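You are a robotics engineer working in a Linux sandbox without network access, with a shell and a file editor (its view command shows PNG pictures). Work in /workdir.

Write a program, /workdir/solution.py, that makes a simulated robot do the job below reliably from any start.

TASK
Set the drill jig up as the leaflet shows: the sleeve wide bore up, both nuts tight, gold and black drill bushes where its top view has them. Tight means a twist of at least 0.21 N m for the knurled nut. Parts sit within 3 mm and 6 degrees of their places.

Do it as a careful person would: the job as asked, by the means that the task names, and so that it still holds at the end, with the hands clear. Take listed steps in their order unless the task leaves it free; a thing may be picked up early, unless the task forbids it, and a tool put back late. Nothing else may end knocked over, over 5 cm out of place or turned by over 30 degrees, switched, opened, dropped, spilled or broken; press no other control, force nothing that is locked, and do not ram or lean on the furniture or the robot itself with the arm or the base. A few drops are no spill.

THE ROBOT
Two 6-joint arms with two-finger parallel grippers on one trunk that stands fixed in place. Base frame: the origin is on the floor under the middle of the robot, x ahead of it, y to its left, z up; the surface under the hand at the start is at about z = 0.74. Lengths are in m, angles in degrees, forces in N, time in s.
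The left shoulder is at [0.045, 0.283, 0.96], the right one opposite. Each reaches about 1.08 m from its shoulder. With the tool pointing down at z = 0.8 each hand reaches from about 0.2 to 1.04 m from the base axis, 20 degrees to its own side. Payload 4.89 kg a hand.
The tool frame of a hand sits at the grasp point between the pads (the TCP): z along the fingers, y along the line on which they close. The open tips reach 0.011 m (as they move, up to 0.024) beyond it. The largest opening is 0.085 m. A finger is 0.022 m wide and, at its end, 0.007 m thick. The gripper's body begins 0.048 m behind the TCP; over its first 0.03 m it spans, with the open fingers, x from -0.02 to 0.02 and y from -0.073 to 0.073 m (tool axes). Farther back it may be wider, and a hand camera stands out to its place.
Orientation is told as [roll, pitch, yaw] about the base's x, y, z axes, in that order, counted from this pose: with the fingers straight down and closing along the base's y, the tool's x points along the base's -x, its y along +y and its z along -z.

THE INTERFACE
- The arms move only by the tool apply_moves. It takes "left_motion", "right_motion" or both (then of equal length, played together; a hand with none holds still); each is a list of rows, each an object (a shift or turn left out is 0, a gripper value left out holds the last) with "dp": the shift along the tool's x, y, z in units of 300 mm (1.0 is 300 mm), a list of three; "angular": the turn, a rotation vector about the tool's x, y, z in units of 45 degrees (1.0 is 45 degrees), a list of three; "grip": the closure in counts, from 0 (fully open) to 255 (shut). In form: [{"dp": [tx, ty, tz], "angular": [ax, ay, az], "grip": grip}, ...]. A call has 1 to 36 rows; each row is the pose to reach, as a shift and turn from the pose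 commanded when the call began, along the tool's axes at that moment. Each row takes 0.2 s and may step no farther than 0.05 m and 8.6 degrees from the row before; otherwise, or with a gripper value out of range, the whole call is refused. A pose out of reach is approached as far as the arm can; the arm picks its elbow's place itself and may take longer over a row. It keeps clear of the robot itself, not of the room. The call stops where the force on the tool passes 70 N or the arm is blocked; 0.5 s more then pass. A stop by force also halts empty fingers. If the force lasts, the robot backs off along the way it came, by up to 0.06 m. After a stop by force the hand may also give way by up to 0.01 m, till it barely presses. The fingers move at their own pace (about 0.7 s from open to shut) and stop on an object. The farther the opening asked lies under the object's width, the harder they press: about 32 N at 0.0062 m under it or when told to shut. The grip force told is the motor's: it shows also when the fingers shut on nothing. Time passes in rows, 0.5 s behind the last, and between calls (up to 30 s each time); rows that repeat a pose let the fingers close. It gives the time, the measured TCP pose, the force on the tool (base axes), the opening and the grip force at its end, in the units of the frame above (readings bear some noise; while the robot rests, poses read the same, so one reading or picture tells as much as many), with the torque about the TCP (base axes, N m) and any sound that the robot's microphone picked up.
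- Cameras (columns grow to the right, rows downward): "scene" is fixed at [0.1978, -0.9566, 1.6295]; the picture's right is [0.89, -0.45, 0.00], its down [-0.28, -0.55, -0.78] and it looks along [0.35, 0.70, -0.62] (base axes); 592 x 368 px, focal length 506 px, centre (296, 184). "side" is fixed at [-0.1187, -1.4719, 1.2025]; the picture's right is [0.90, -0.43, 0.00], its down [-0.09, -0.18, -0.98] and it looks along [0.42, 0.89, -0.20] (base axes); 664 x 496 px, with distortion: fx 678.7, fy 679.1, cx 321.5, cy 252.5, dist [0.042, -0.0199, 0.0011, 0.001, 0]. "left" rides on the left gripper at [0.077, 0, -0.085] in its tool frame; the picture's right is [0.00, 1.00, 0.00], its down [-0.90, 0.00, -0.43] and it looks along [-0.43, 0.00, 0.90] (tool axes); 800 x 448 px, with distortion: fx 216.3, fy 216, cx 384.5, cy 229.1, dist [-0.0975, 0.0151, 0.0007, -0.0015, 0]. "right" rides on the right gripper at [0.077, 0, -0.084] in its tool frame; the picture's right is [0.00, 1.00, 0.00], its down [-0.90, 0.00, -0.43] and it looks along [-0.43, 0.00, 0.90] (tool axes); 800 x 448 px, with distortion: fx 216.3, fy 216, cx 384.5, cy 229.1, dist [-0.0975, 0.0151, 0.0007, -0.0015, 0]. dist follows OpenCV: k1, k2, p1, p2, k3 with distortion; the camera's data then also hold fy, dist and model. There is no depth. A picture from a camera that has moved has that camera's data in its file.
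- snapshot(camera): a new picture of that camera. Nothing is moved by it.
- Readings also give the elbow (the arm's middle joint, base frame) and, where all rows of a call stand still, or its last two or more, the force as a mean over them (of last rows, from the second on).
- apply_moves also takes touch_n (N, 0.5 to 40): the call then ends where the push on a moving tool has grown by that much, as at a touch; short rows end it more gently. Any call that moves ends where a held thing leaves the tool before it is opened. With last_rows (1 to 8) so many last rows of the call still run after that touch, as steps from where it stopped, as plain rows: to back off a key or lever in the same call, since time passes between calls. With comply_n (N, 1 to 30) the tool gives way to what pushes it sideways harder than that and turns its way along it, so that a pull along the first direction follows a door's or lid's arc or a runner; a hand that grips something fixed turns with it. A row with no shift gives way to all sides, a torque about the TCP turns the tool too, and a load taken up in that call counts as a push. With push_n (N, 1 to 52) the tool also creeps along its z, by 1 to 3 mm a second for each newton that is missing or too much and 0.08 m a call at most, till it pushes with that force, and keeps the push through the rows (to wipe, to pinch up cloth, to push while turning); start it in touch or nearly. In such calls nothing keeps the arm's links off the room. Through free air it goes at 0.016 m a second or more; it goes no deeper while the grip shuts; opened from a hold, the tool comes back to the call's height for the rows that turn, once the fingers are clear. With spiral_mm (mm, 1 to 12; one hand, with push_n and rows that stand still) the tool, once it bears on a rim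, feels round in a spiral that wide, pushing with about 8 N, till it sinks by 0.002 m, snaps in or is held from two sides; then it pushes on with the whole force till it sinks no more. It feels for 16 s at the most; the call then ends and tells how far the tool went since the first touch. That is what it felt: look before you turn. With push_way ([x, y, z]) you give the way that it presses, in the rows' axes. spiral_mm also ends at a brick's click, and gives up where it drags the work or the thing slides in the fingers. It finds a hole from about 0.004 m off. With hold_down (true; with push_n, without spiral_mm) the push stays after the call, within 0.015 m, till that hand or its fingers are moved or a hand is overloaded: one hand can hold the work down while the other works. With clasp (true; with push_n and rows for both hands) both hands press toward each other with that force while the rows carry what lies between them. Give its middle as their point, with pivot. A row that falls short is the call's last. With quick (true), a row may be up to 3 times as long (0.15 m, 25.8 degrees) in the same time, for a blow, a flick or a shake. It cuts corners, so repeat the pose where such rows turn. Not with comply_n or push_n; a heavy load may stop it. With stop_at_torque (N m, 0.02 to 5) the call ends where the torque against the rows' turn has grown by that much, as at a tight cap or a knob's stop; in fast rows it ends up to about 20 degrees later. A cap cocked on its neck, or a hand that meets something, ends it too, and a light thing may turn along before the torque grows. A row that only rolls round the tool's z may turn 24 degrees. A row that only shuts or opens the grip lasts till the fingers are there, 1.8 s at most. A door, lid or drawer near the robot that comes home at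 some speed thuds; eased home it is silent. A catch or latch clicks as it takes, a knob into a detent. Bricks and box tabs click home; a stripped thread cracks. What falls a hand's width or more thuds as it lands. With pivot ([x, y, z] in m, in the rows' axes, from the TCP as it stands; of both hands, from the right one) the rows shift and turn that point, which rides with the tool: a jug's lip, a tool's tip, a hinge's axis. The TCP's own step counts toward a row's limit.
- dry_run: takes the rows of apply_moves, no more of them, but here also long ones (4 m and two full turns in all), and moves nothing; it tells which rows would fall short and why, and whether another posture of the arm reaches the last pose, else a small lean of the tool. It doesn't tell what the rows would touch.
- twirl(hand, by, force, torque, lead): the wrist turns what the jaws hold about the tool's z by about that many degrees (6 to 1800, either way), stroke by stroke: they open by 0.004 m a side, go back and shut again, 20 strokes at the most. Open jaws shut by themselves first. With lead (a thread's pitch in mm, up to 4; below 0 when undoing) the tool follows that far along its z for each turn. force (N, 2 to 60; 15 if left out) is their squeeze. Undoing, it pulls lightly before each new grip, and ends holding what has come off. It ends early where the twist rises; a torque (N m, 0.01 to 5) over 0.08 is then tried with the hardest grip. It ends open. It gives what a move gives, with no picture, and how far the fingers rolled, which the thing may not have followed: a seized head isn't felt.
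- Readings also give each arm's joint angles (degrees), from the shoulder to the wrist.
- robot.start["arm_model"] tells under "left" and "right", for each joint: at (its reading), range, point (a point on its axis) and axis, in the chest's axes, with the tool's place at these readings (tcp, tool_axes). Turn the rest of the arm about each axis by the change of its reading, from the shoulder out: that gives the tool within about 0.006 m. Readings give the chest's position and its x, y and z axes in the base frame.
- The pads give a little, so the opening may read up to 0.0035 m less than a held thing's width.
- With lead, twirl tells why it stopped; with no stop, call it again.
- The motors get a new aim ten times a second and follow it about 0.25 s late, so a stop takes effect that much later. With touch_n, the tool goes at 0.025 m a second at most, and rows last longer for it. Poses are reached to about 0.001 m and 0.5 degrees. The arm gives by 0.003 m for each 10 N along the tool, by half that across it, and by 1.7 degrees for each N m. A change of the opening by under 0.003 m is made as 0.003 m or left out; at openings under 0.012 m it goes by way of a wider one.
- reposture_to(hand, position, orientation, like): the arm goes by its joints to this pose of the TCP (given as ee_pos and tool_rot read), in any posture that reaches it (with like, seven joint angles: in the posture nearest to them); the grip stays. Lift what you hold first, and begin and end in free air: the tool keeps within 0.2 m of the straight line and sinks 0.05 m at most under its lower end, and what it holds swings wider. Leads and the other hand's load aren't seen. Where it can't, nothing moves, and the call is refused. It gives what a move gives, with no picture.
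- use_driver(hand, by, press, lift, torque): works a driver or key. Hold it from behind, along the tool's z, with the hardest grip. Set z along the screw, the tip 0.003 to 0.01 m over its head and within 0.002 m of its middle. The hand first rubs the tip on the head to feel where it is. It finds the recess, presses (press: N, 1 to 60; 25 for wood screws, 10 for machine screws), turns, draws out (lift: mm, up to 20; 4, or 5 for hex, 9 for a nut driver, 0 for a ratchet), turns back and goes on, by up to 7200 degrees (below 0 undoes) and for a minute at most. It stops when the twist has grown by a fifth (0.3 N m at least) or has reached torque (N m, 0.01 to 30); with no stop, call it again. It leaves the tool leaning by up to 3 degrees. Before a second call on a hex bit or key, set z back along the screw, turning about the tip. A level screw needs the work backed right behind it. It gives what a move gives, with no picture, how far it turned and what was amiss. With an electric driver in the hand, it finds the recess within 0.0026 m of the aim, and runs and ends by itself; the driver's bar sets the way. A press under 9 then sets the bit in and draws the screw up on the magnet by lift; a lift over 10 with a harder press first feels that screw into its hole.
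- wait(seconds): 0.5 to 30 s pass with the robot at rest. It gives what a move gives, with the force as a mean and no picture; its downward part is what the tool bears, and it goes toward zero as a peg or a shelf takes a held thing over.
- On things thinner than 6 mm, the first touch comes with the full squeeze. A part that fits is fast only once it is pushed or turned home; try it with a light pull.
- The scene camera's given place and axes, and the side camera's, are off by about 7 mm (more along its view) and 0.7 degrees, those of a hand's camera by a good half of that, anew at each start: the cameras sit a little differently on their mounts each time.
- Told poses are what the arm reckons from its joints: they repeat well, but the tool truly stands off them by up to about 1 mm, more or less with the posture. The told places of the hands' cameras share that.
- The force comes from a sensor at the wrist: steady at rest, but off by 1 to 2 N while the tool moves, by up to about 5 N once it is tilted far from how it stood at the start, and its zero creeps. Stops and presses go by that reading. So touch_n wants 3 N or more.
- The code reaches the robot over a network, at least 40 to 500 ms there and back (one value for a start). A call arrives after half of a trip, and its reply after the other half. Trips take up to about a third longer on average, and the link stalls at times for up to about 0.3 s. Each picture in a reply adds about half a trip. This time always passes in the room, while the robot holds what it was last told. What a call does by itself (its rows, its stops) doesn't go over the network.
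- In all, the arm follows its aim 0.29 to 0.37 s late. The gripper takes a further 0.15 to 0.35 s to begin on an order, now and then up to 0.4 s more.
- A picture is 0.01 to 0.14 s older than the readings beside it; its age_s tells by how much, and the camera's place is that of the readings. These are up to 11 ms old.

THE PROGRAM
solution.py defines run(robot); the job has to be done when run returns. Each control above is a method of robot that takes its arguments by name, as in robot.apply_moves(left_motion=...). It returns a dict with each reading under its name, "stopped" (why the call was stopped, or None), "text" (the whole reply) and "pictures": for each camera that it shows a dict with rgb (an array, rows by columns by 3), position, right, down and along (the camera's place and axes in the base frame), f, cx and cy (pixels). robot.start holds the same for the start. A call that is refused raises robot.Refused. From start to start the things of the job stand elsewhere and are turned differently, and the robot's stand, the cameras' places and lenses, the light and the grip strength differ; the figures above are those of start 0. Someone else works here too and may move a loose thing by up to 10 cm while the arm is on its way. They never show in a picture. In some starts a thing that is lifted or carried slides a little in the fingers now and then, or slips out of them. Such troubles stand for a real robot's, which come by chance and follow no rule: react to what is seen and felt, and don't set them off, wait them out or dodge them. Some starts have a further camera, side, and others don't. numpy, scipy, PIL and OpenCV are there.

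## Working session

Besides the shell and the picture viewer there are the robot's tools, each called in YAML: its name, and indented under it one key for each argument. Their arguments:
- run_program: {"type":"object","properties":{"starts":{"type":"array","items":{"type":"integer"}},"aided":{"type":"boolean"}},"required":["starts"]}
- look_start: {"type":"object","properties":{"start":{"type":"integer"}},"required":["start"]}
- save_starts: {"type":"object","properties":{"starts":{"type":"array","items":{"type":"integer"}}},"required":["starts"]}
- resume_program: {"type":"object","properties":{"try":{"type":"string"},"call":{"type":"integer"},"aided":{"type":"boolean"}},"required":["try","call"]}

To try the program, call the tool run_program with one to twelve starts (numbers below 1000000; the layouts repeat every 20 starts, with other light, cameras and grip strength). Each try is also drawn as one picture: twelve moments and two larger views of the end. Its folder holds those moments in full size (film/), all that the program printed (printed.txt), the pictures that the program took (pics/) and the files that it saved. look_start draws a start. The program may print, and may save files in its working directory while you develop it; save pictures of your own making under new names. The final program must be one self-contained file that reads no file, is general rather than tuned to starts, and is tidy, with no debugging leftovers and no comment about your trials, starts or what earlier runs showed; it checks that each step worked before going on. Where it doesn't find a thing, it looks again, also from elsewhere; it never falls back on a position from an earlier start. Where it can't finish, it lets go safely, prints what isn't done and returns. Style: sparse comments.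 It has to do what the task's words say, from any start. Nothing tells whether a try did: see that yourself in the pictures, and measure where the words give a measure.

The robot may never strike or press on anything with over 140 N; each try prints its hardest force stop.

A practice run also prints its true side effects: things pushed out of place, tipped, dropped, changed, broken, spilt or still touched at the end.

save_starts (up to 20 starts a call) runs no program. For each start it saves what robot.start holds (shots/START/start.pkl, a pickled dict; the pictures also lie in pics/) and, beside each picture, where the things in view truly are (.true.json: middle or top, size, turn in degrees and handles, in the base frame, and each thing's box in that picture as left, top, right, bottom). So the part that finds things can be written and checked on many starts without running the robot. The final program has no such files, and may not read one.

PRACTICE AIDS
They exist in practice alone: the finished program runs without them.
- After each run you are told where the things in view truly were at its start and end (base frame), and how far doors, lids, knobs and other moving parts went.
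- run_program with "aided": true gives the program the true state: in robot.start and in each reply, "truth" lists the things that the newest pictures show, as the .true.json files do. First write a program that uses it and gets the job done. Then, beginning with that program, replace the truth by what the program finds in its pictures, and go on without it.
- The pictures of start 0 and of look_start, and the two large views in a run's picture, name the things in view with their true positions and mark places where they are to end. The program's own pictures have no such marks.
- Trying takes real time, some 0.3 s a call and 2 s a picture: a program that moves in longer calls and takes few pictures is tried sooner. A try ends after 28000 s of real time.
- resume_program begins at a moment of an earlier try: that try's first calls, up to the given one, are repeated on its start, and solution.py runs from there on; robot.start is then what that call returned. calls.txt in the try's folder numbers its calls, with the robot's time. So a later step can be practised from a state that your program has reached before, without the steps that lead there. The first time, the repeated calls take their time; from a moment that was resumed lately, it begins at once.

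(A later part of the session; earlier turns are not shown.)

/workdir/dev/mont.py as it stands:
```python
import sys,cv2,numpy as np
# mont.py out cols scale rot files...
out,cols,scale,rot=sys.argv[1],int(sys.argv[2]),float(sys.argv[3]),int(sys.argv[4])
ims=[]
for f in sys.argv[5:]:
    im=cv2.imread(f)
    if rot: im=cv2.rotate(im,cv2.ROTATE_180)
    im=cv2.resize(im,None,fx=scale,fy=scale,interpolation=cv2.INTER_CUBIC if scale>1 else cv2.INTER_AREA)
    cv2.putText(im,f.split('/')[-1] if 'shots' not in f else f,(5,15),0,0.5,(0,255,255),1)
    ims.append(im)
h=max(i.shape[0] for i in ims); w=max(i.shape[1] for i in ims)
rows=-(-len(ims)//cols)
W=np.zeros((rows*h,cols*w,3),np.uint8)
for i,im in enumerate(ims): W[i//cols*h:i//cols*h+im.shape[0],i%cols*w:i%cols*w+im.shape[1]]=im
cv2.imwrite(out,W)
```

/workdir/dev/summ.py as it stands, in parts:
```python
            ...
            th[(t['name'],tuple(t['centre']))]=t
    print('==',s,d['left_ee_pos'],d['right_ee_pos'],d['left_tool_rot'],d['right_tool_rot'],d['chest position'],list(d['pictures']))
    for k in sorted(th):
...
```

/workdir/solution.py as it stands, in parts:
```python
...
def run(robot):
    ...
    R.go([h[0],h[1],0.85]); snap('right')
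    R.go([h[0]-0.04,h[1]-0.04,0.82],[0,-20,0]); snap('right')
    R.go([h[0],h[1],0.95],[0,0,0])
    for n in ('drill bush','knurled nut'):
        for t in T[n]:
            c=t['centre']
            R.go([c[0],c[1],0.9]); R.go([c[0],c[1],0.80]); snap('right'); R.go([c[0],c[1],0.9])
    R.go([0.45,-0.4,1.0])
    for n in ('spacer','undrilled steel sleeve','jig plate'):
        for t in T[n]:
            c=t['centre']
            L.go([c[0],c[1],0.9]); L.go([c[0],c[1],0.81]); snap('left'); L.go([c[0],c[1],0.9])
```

View /workdir/dev/m.png

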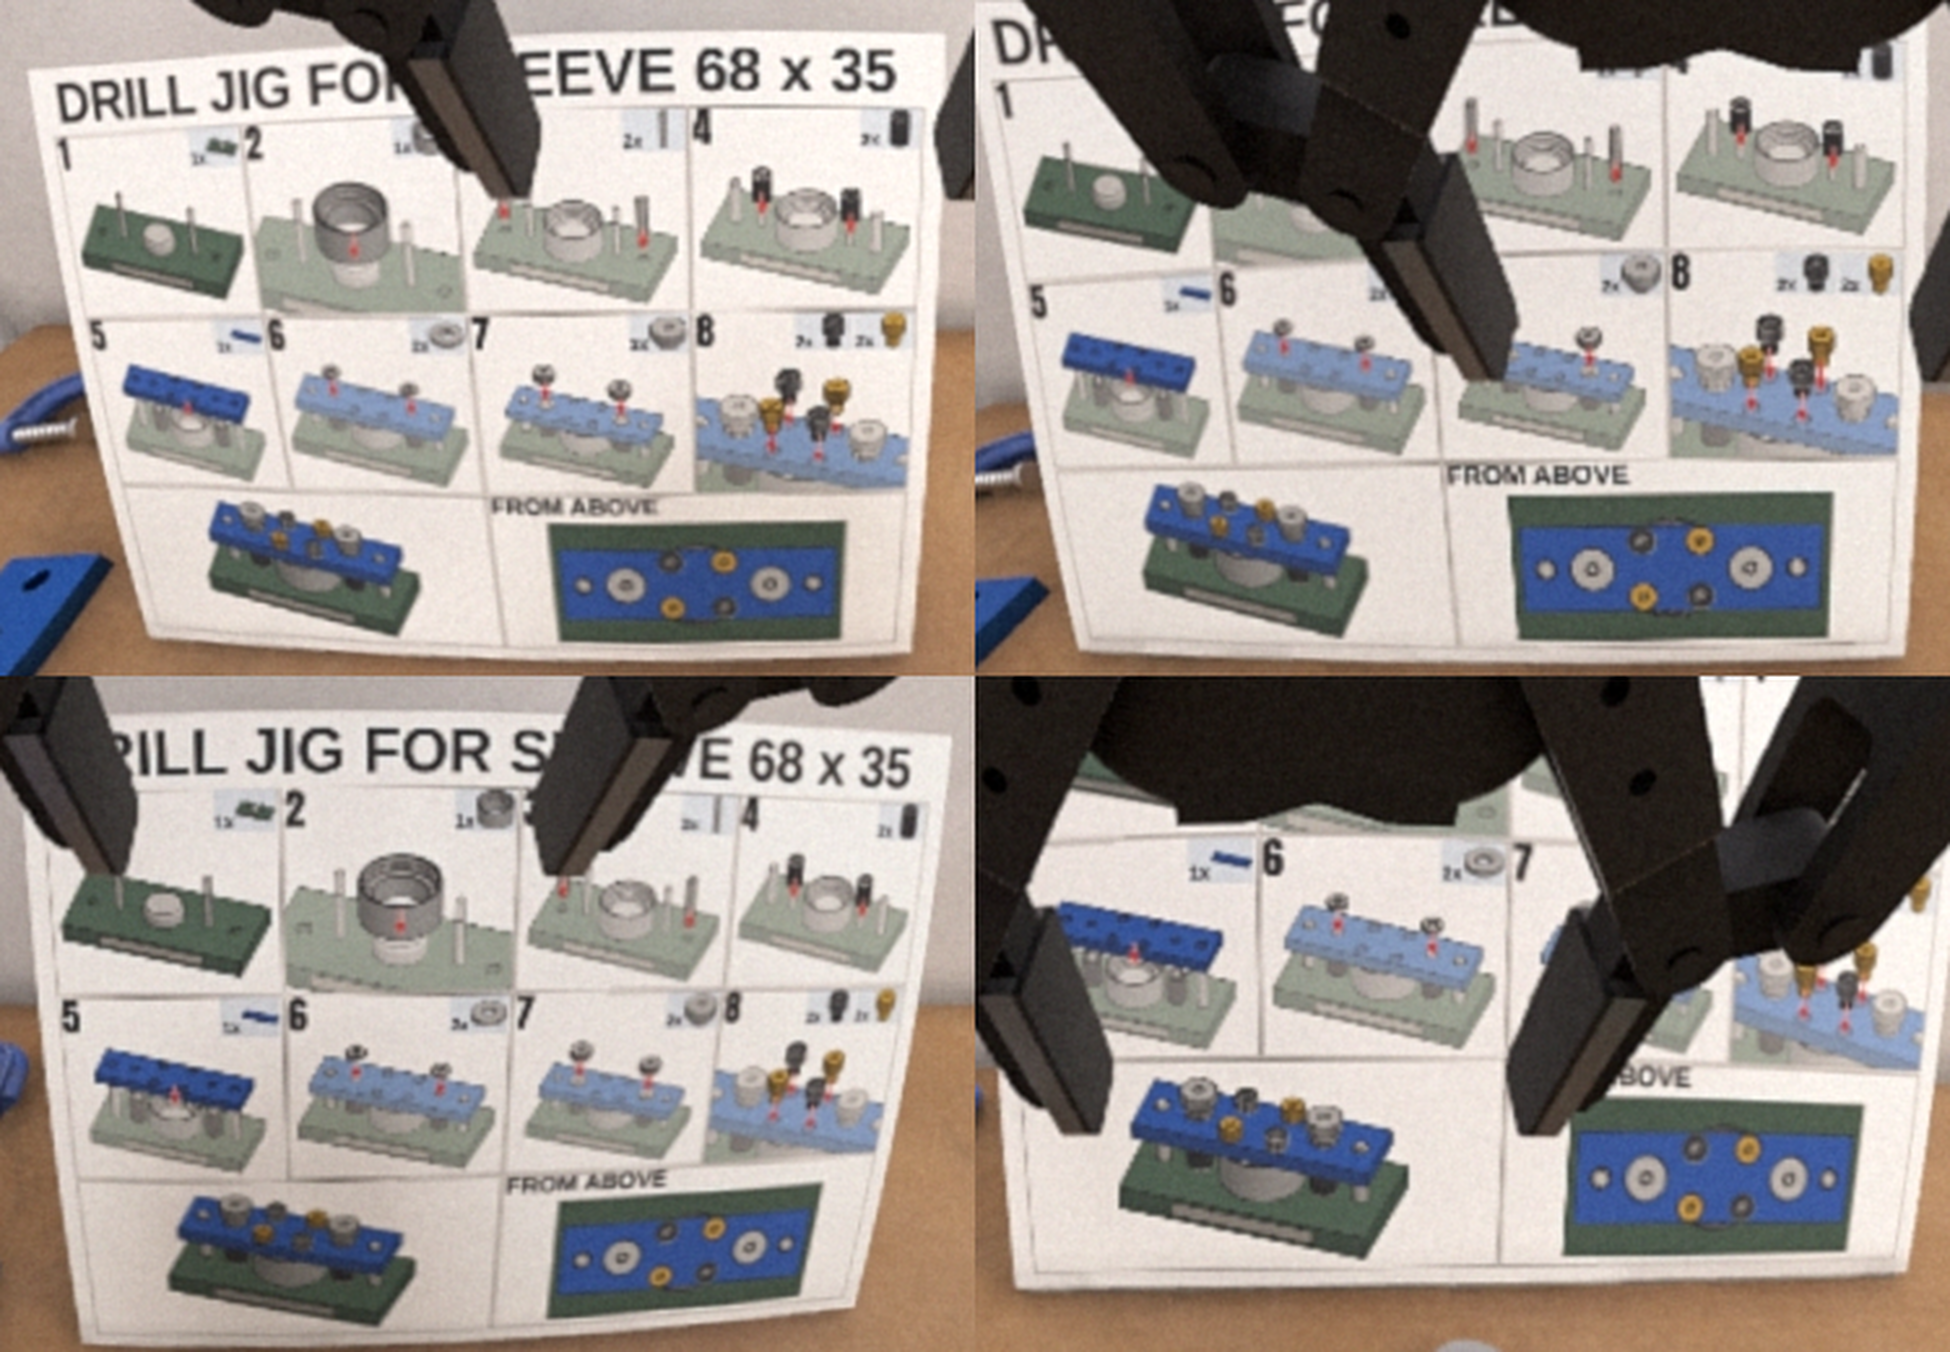

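View /workdir/dev/m2.png

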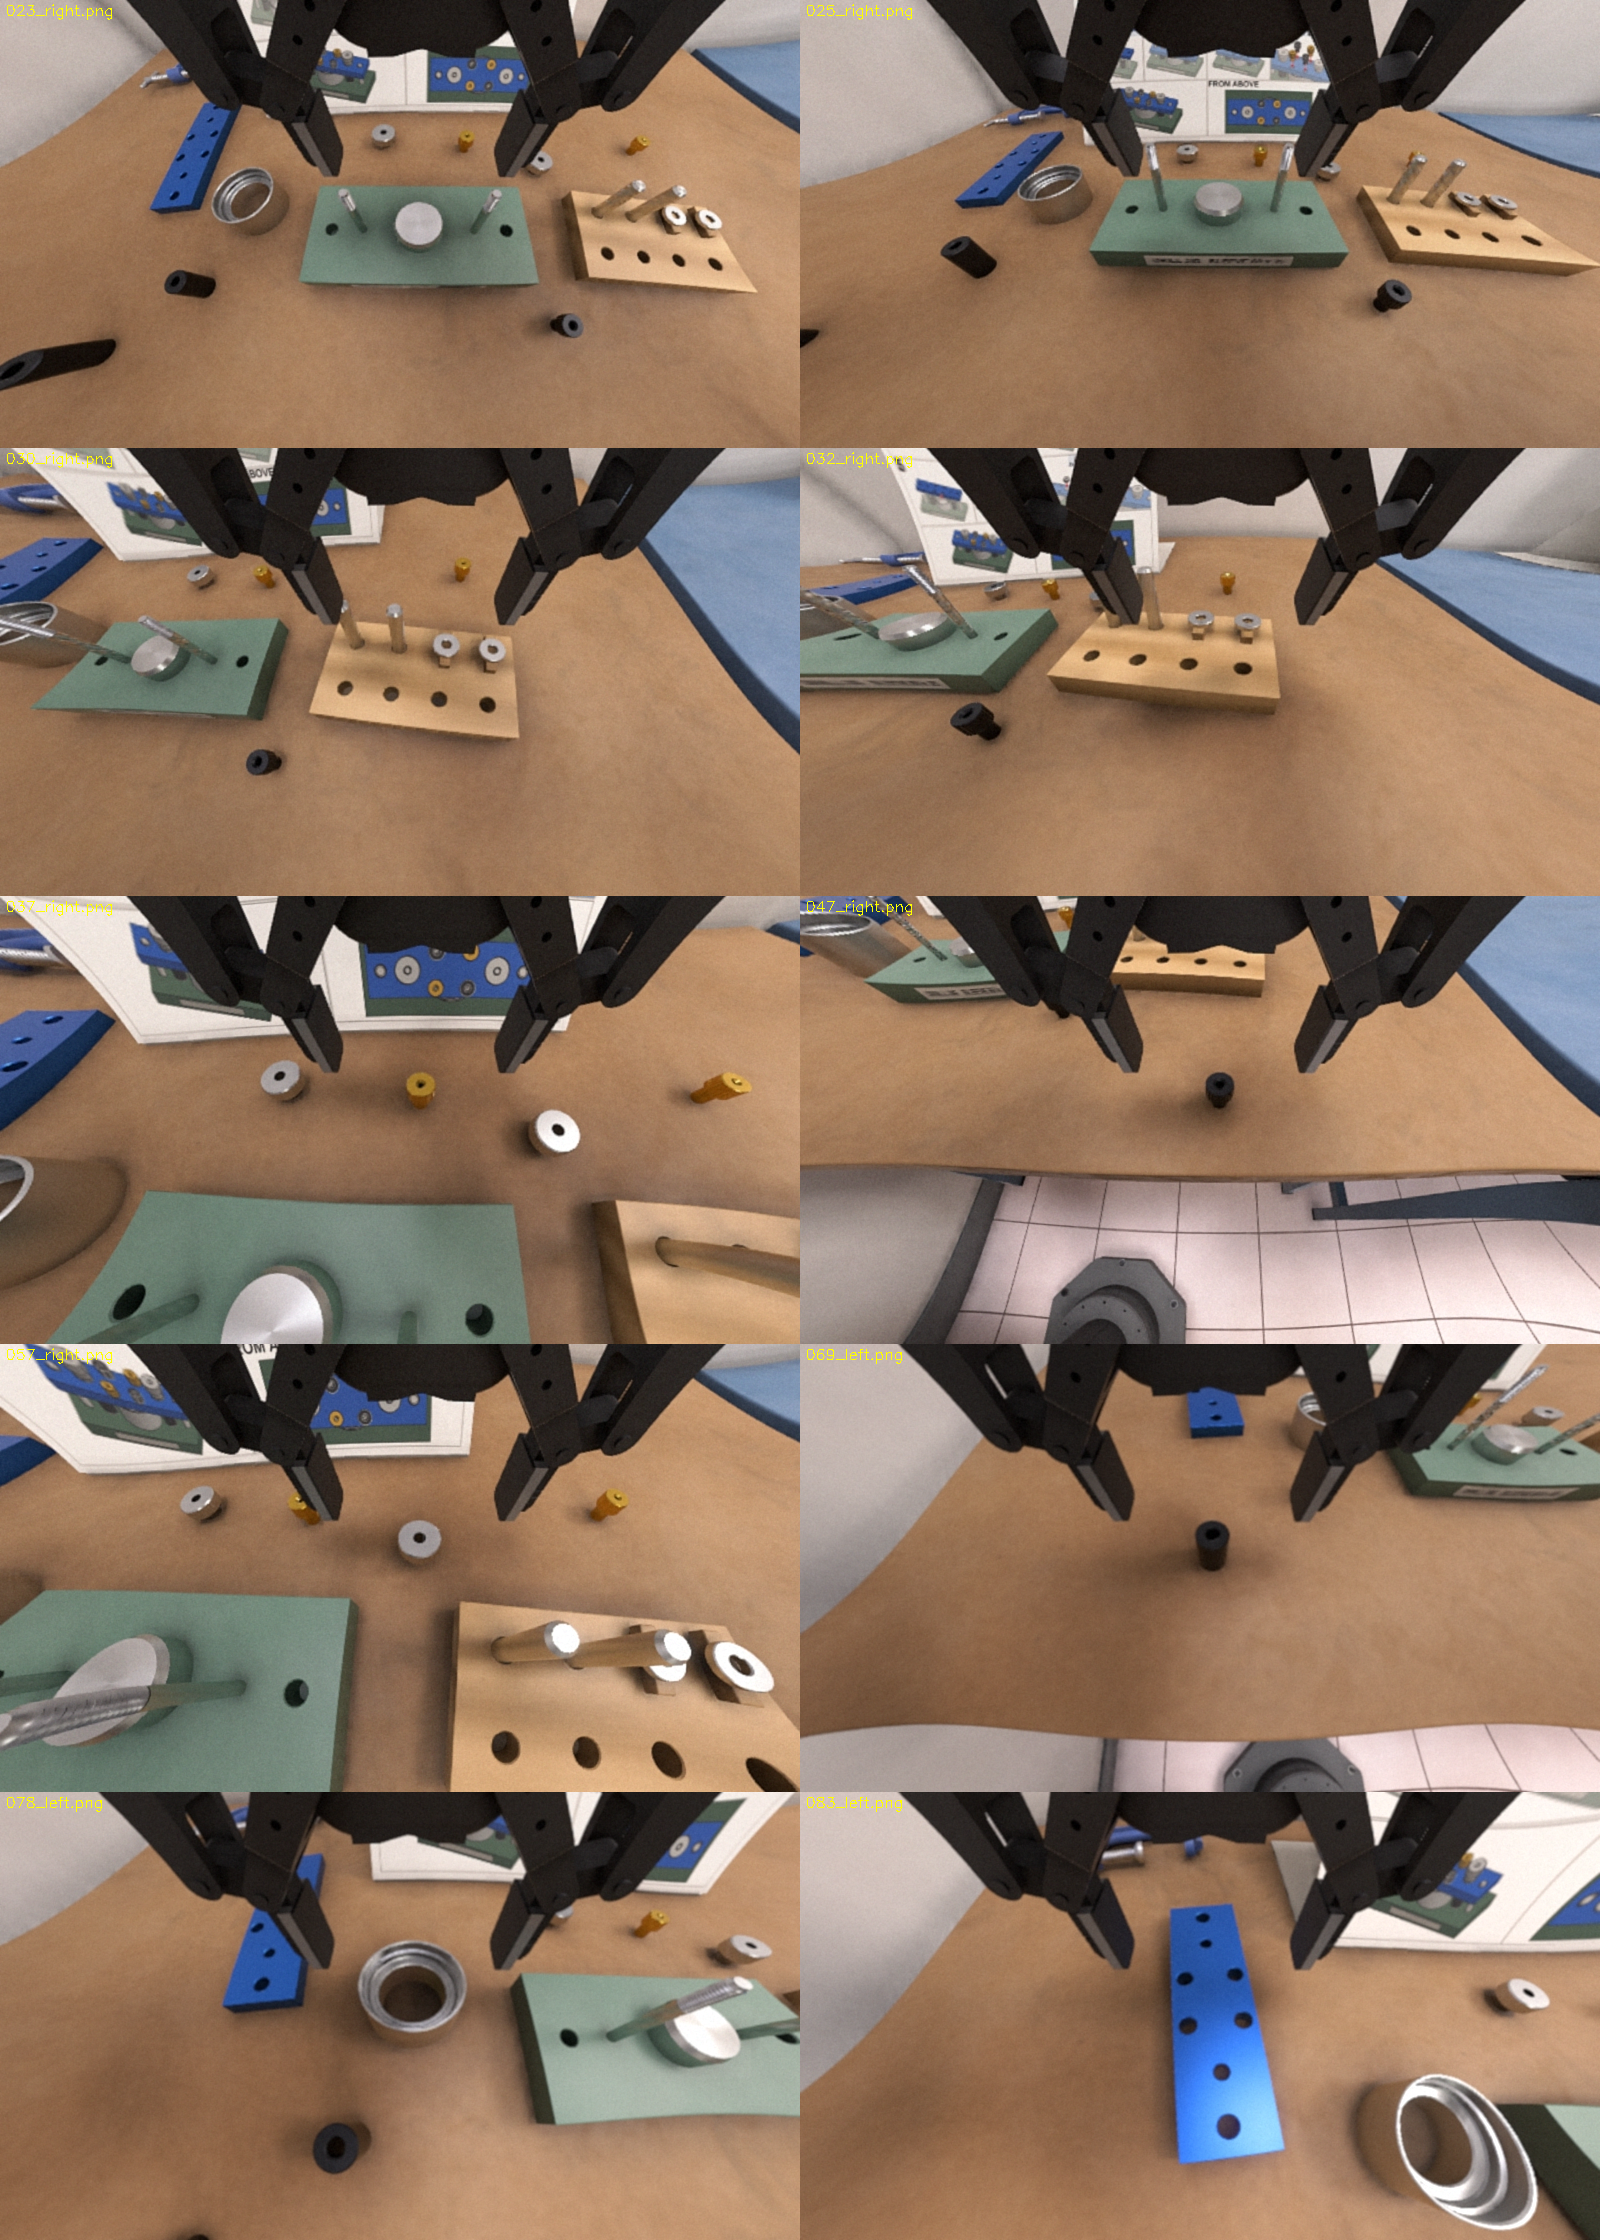

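```bash
cd /workdir; cat > dev/cam.py <<'E'
import numpy as np, cv2, json, pickle, glob
def proj(c,P):
    P=np.asarray(P,float); d=P-np.asarray(c['position'])
    x=d@np.asarray(c['right']); y=d@np.asarray(c['down']); z=d@np.asarray(c['along'])
    x=x/z; y=y/z
    k1,k2,p1,p2,k3=c.get('dist',[0]*5)
    r2=x*x+y*y; k=1+k1*r2+k2*r2*r2+k3*r2**3
    xd=x*k+2*p1*x*y+p2*(r2+2*x*x); yd=y*k+p1*(r2+2*y*y)+2*p2*x*y
    return np.stack([c['f']*xd+c['cx'],c.get('fy',c['f'])*yd+c['cy']],-1)
def load(f):
    c=json.load(open(f[:-4]+'.json')); c['rgb']=cv2.imread(f)[...,::-1].copy(); return c
def truth(s):
    th={}
    for f in glob.glob(f'/workdir/shots/{s}/pics/*.true.json'):
        for t in json.load(open(f))['things']: th[(t['name'],tuple(t['centre']))]=t
    T={}
    for k in sorted(th): T.setdefault(k[0],[]).append(th[k])
    return T
def ortho(c,cx,cy,z,hx,hy,res):
    xs=cx-np.arange(-hx,hx+1e-9,res); ys=cy-np.arange(-hy,hy+1e-9,res)
    X,Y=np.meshgrid(xs,ys,indexing='ij')
    uv=proj(c,np.stack([X,Y,np.full_like(X,z)],-1)).astype(np.float32)
    return cv2.remap(c['rgb'],uv[...,0],uv[...,1],cv2.INTER_CUBIC)
E
cat > dev/v1.py <<'E'
from cam import *
W=[]
for s in range(20):
    T=truth(s); d=pickle.load(open(f'/workdir/shots/{s}/start.pkl','rb'))['pictures']
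    c=T['undrilled steel sleeve'][0]['centre']
    a=ortho(d['left'],c[0],c[1],0.775,0.06,0.06,0.0006)
    b=ortho(d['scene'],c[0],c[1],0.775,0.06,0.06,0.0006)
    im=np.hstack([a,b]).copy(); cv2.putText(im,str(s),(3,15),0,0.6,(255,255,0),2); W.append(im)
W=np.vstack([np.hstack(W[i:i+4]) for i in range(0,20,4)])
cv2.imwrite('m.png',W[...,::-1])
W=[]
for s in range(20):
    d=pickle.load(open(f'/workdir/shots/{s}/start.pkl','rb'))['pictures']
    im=cv2.rotate(d['right']['rgb'],1)[40:360,150:650].copy()
    cv2.putText(im,str(s),(3,15),0,0.6,(255,255,0),2); W.append(im)
W=np.vstack([np.hstack(W[i:i+4]) for i in range(0,20,4)])
cv2.imwrite('m2.png',W[...,::-1])
E
cd dev; python3 v1.py
```

```text
(no output)
```

View /workdir/dev/m.png

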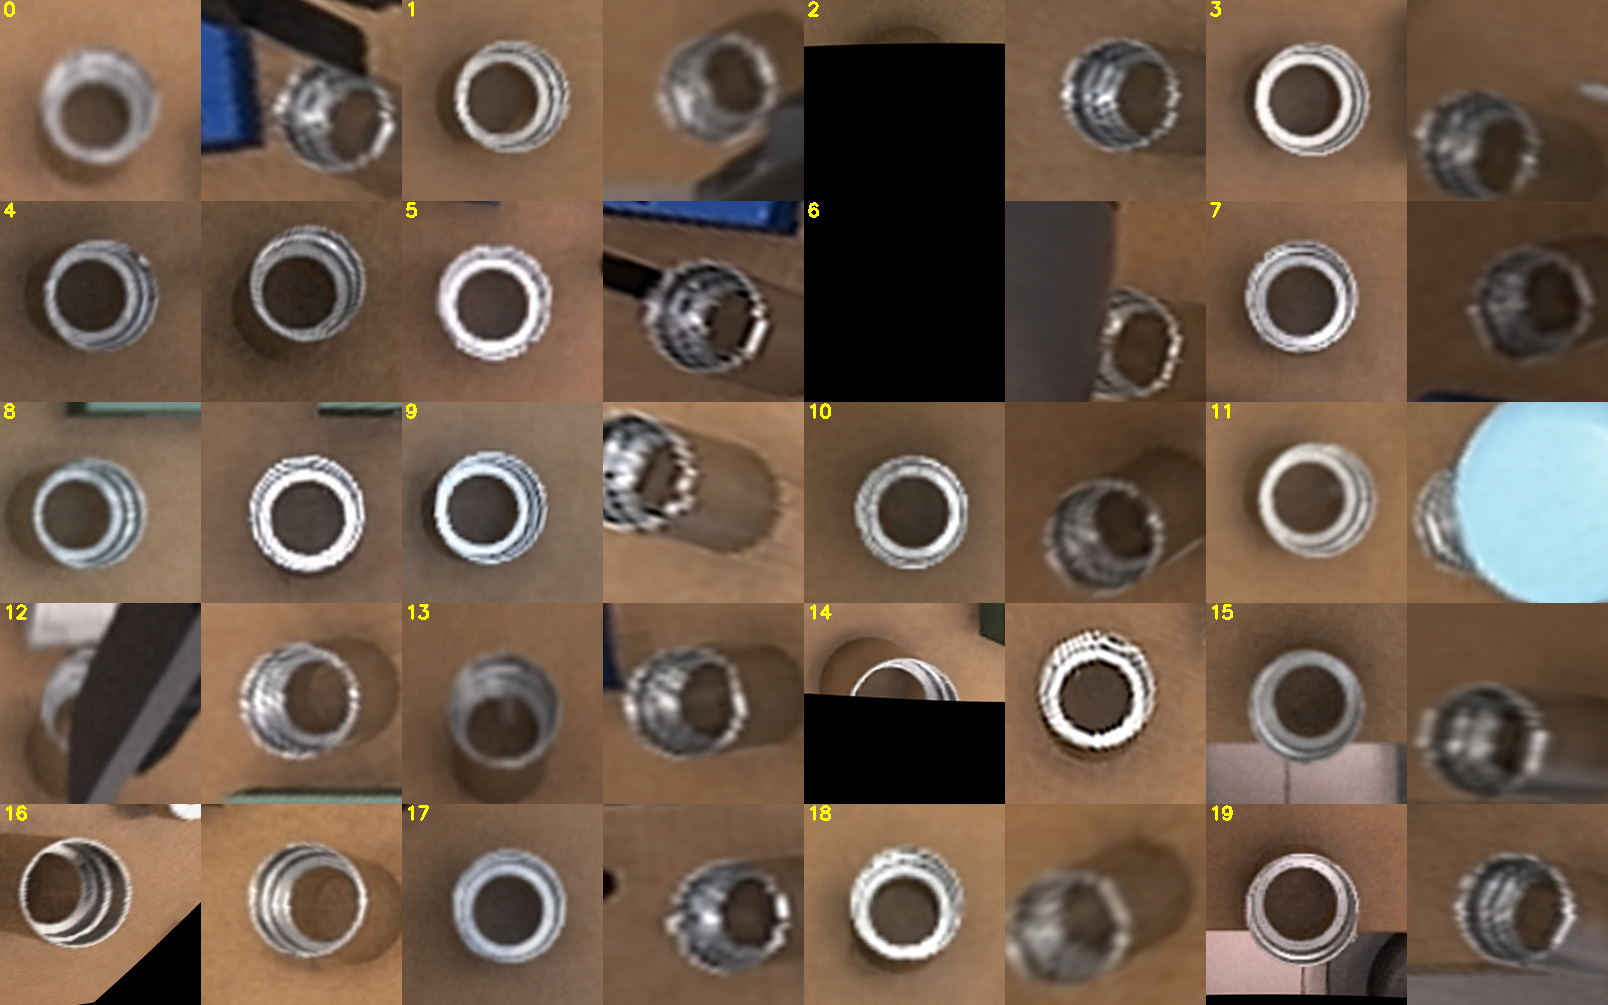

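View /workdir/dev/m2.png

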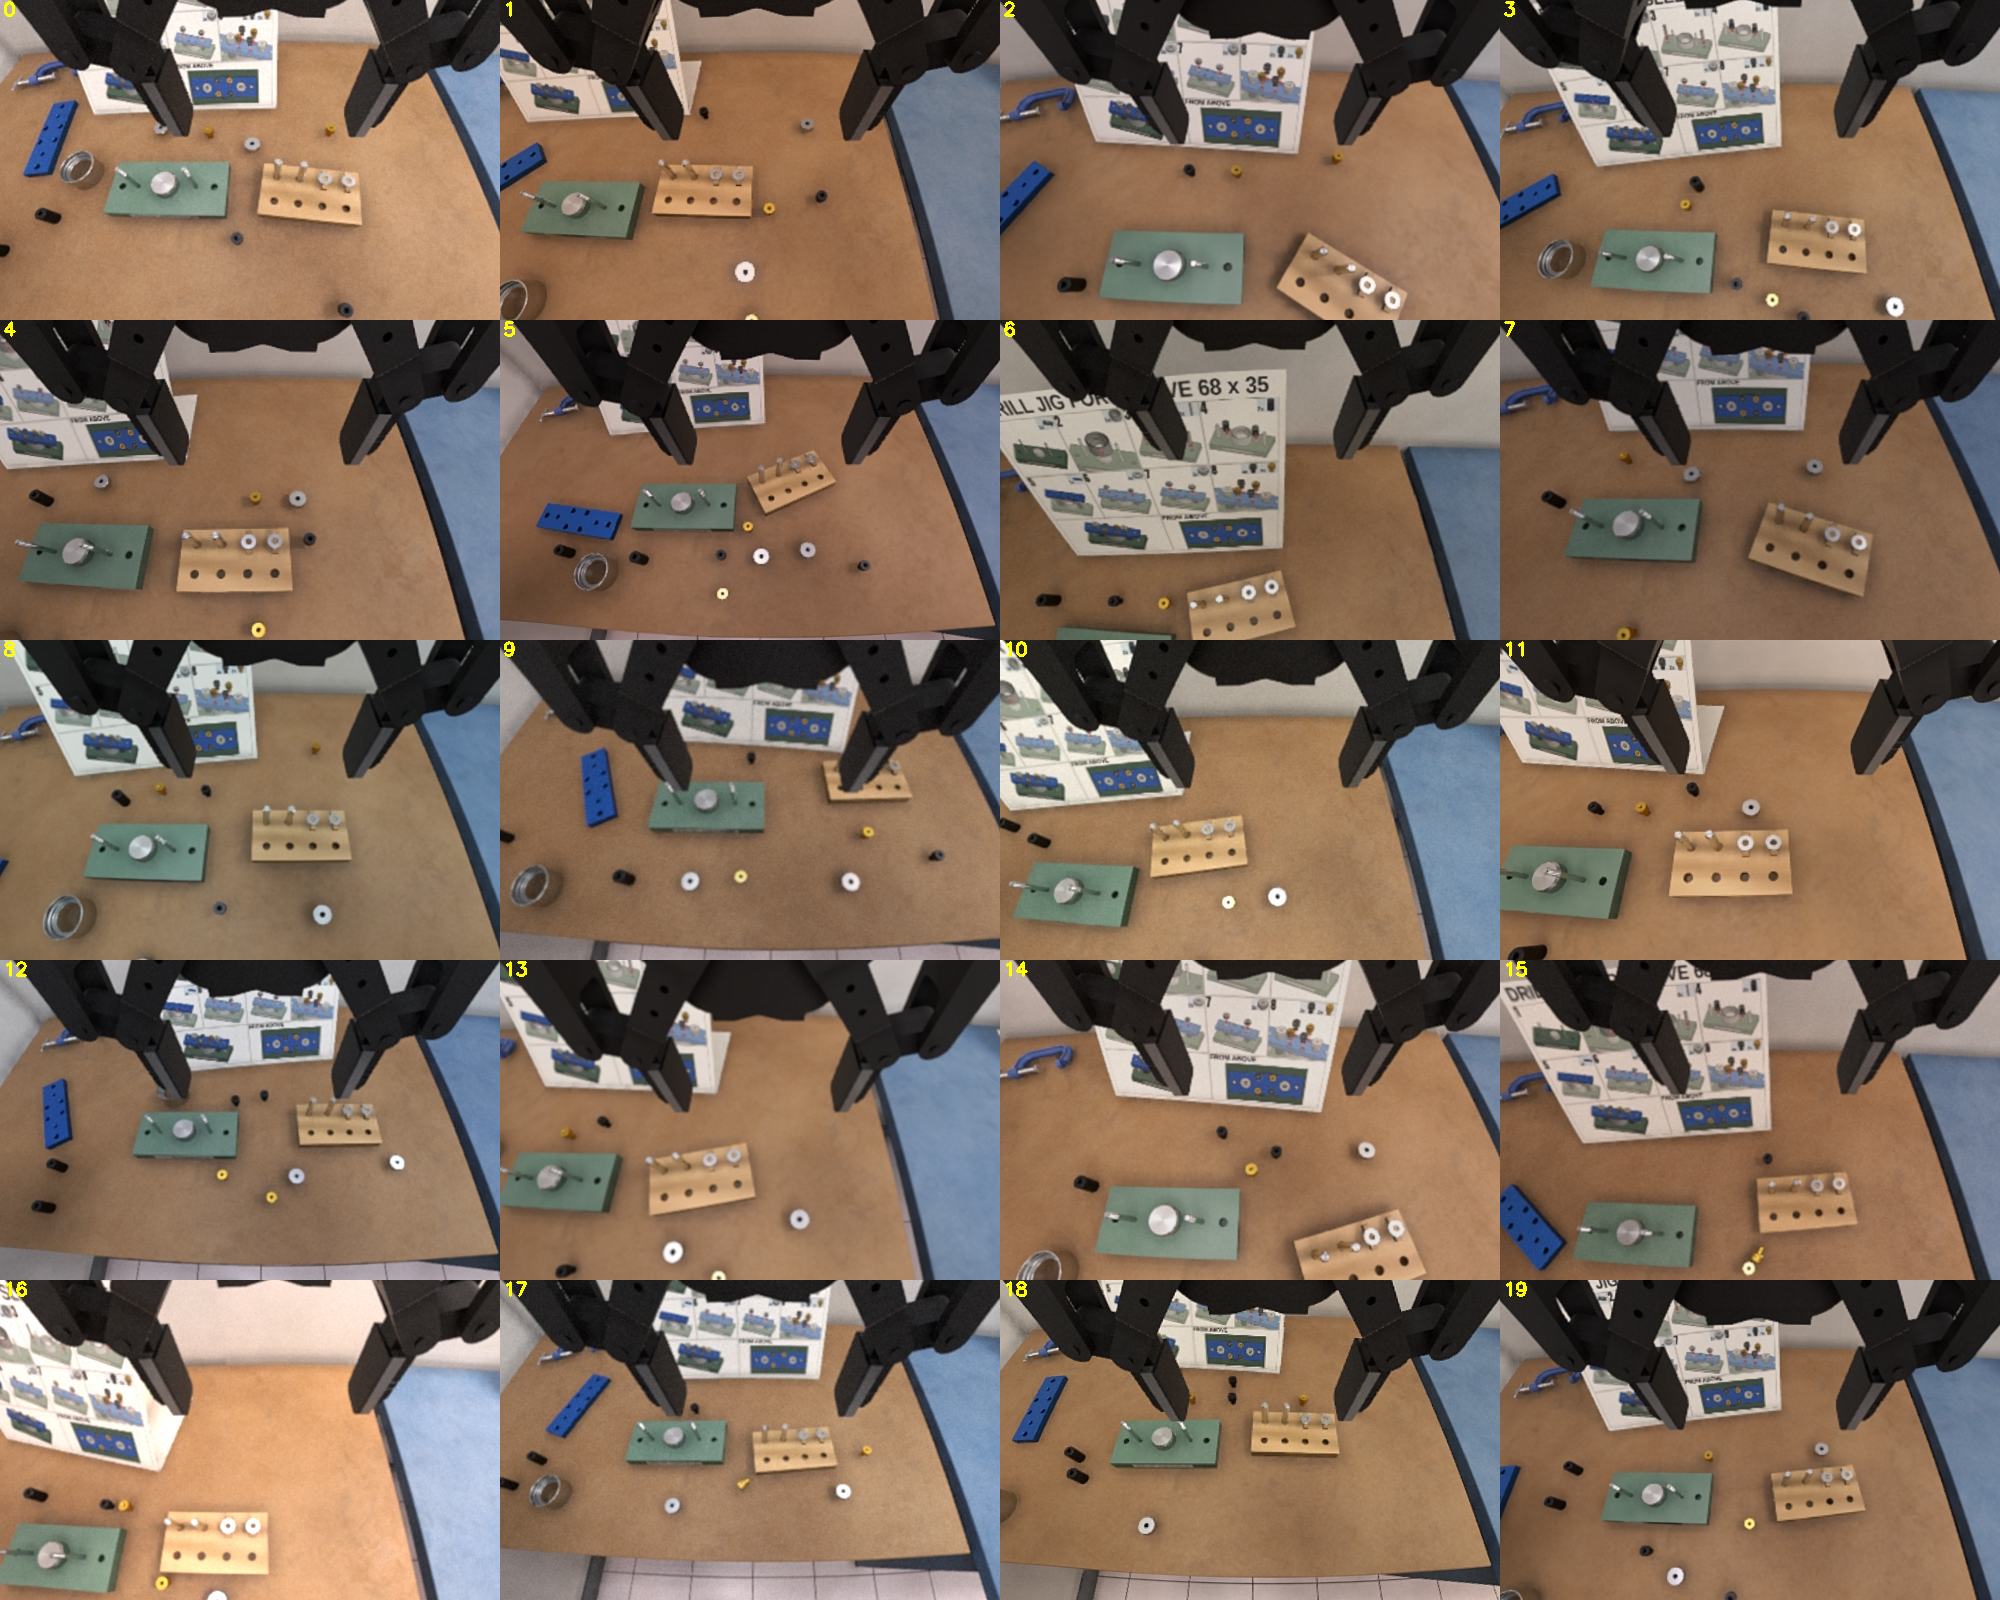

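```bash
cd /workdir/dev; cat > v2.py <<'E'
from cam import *
base={6:[0.437,0.06],15:[0.537,-0.04]}
for s in range(20):
    T=truth(s)
    al=[t for v in T.values() for t in v]
    for t in al:
        if t['tilt']!=0: print('TILT',s,t)
    b=T['drill jig base'][0]['centre'] if 'drill jig base' in T else base[s]
    loose=[t for t in al if t['name'] in('drill bush','knurled nut','spacer','undrilled steel sleeve')]
    def dist(t,o):
        d=np.array(t['centre'][:2])-o['centre'][:2]
        if o['name'] in ('drill bush','knurled nut','spacer','undrilled steel sleeve'): return np.linalg.norm(d)-o['size'][0]/2-t['size'][0]/2
        a=np.radians(o['yaw']); l=np.abs([d[0]*np.cos(a)+d[1]*np.sin(a),-d[0]*np.sin(a)+d[1]*np.cos(a)])-np.array(o['size'][:2])/2
        return np.linalg.norm(np.maximum(l,0))-t['size'][0]/2
    m=sorted((round(dist(t,o),3),t['name'][-6:],o['name'][-6:]) for t in loose for o in al if o is not t and o['name'] not in('guide pillar','thick washer'))
    print(s,b[:2],m[:4])
for n in ('drill bush','knurled nut','spacer','undrilled steel sleeve','jig plate','jig parts holder'):
    P=[];Q=[]
    for s in range(20):
        T=truth(s); b=T['drill jig base'][0]['centre'] if 'drill jig base' in T else base[s]
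        for t in T[n]: P.append(t['centre'][:2]); Q.append(np.array(t['centre'][:2])-b[:2])
    print(n,np.min(P,0),np.max(P,0),np.min(Q,0),np.max(Q,0))
E
python3 v2.py; cd ..; python3 dev/mont.py dev/m.png 2 1.2 0 shots/15/pics/000_scene.png shots/17/pics/000_scene.png shots/15/pics/000_right.png shots/17/pics/000_right.png shots/13/pics/000_scene.png shots/13/pics/000_left.png
```

```text
0 [0.637, -0.04] [(np.float64(0.031), 'l bush', 'g base'), (np.float64(0.035), 'ed nut', 'holder'), (np.float64(0.041), 'l bush', 'holder'), (np.float64(0.043), 'ed nut', 'g base')]
1 [0.637, -0.04] [(np.float64(0.021), 'l bush', 'holder'), (np.float64(0.042), 'ed nut', 'l bush'), (np.float64(0.042), 'l bush', 'ed nut'), (np.float64(0.064), 'spacer', ' plate')]
2 [0.487, 0.01] [(np.float64(0.029), 'ed nut', 'l bush'), (np.float64(0.029), 'l bush', 'ed nut'), (np.float64(0.04), 'ed nut', 'g base'), (np.float64(0.042), 'spacer', 'g base')]
3 [0.487, 0.01] [(np.float64(0.027), 'l bush', 'spacer'), (np.float64(0.027), 'spacer', 'l bush'), (np.float64(0.034), 'l bush', 'g base'), (np.float64(0.036), 'l bush', 'l bush')]
4 [0.687, -0.04] [(np.float64(0.023), 'l bush', 'holder'), (np.float64(0.041), 'ed nut', 'holder'), (np.float64(0.041), 'l bush', 'holder'), (np.float64(0.045), 'l bush', 'holder')]
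5 [0.637, 0.01] [(np.float64(0.02), 'l bush', 'g base'), (np.float64(0.03), 'spacer', ' plate'), (np.float64(0.033), 'sleeve', ' plate'), (np.float64(0.036), 'l bush', 'holder')]
6 [0.437, 0.06] [(np.float64(0.031), 'l bush', 'holder'), (np.float64(0.039), 'ed nut', 'ed nut'), (np.float64(0.039), 'ed nut', 'ed nut'), (np.float64(0.062), 'sleeve', 'spacer')]
7 [0.687, -0.04] [(np.float64(0.036), 'ed nut', 'g base'), (np.float64(0.038), 'l bush', 'spacer'), (np.float64(0.038), 'spacer', 'l bush'), (np.float64(0.043), 'sleeve', ' plate')]
8 [0.637, -0.04] [(np.float64(0.032), 'sleeve', 'g base'), (np.float64(0.044), 'l bush', 'g base'), (np.float64(0.047), 'spacer', 'g base'), (np.float64(0.062), 'l bush', 'spacer')]
9 [0.687, 0.11] [(np.float64(0.058), 'ed nut', 'l bush'), (np.float64(0.058), 'l bush', 'ed nut'), (np.float64(0.058), 'l bush', 'g base'), (np.float64(0.063), 'l bush', 'holder')]
10 [0.587, -0.04] [(np.float64(0.037), 'ed nut', 'l bush'), (np.float64(0.037), 'l bush', 'ed nut'), (np.float64(0.037), 'spacer', 'g base'), (np.float64(0.051), 'l bush', 'holder')]
11 [0.637, -0.04] [(np.float64(0.025), 'ed nut', 'holder'), (np.float64(0.043), 'spacer', 'g base'), (np.float64(0.062), 'l bush', 'g base'), (np.float64(0.064), 'l bush', 'g base')]
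12 [0.637, -0.04] [(np.float64(0.023), 'l bush', 'g base'), (np.float64(0.025), 'sleeve', 'g base'), (np.float64(0.028), 'l bush', 'g base'), (np.float64(0.032), 'ed nut', 'holder')]
13 [0.687, 0.11] [(np.float64(0.033), 'l bush', 'g base'), (np.float64(0.044), 'ed nut', 'holder'), (np.float64(0.049), 'sleeve', ' plate'), (np.float64(0.054), 'ed nut', 'l bush')]
14 [0.487, 0.01] [(np.float64(0.026), 'l bush', 'g base'), (np.float64(0.032), 'l bush', 'l bush'), (np.float64(0.032), 'l bush', 'l bush'), (np.float64(0.039), 'spacer', 'g base')]
TILT 15 {'name': 'drill bush', 'centre': [0.509, -0.257, 0.75], 'size': [0.019, 0.019, 0.026], 'yaw': 61.0, 'tilt': 90, 'foot_top_z': [0.74, 0.759], 'box': [151, 165, 164, 179]}
15 [0.537, -0.04] [(np.float64(0.007), 'l bush', 'l bush'), (np.float64(0.007), 'l bush', 'l bush'), (np.float64(0.024), 'l bush', 'holder'), (np.float64(0.029), 'l bush', 'holder')]
16 [0.587, 0.11] [(np.float64(0.007), 'l bush', 'holder'), (np.float64(0.02), 'l bush', 'l bush'), (np.float64(0.02), 'l bush', 'l bush'), (np.float64(0.025), 'ed nut', 'holder')]
TILT 17 {'name': 'drill bush', 'centre': [0.594, -0.14, 0.749], 'size': [0.019, 0.019, 0.026], 'yaw': 41.0, 'tilt': 90, 'foot_top_z': [0.736, 0.762], 'box': [146, 181, 161, 196]}
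17 [0.687, 0.01] [(np.float64(0.022), 'l bush', 'holder'), (np.float64(0.031), 'l bush', 'g base'), (np.float64(0.04), 'ed nut', 'holder'), (np.float64(0.042), 'l bush', 'g base')]
18 [0.687, 0.11] [(np.float64(0.029), 'l bush', 'holder'), (np.float64(0.031), 'l bush', 'l bush'), (np.float64(0.031), 'l bush', 'l bush'), (np.float64(0.032), 'spacer', 'spacer')]
19 [0.587, 0.11] [(np.float64(0.03), 'ed nut', 'holder'), (np.float64(0.03), 'l bush', 'g base'), (np.float64(0.041), 'l bush', 'g base'), (np.float64(0.041), 'l bush', 'holder')]
drill bush [ 0.282 -0.47 ] [0.89  0.151] [-0.205 -0.43 ] [0.237 0.058]
knurled nut [ 0.293 -0.463] [0.825 0.123] [-0.194 -0.431] [0.188 0.075]
spacer [ 0.288 -0.048] [0.789 0.531] [-0.199 -0.058] [0.146 0.421]
undrilled steel sleeve [ 0.305 -0.073] [0.746 0.452] [-0.215 -0.183] [0.109 0.393]
jig plate [0.438 0.199] [0.808 0.51 ] [-0.139  0.239] [0.128 0.468]
jig parts holder [ 0.436 -0.355] [ 0.753 -0.146] [-0.051 -0.315] [ 0.093 -0.215]
```

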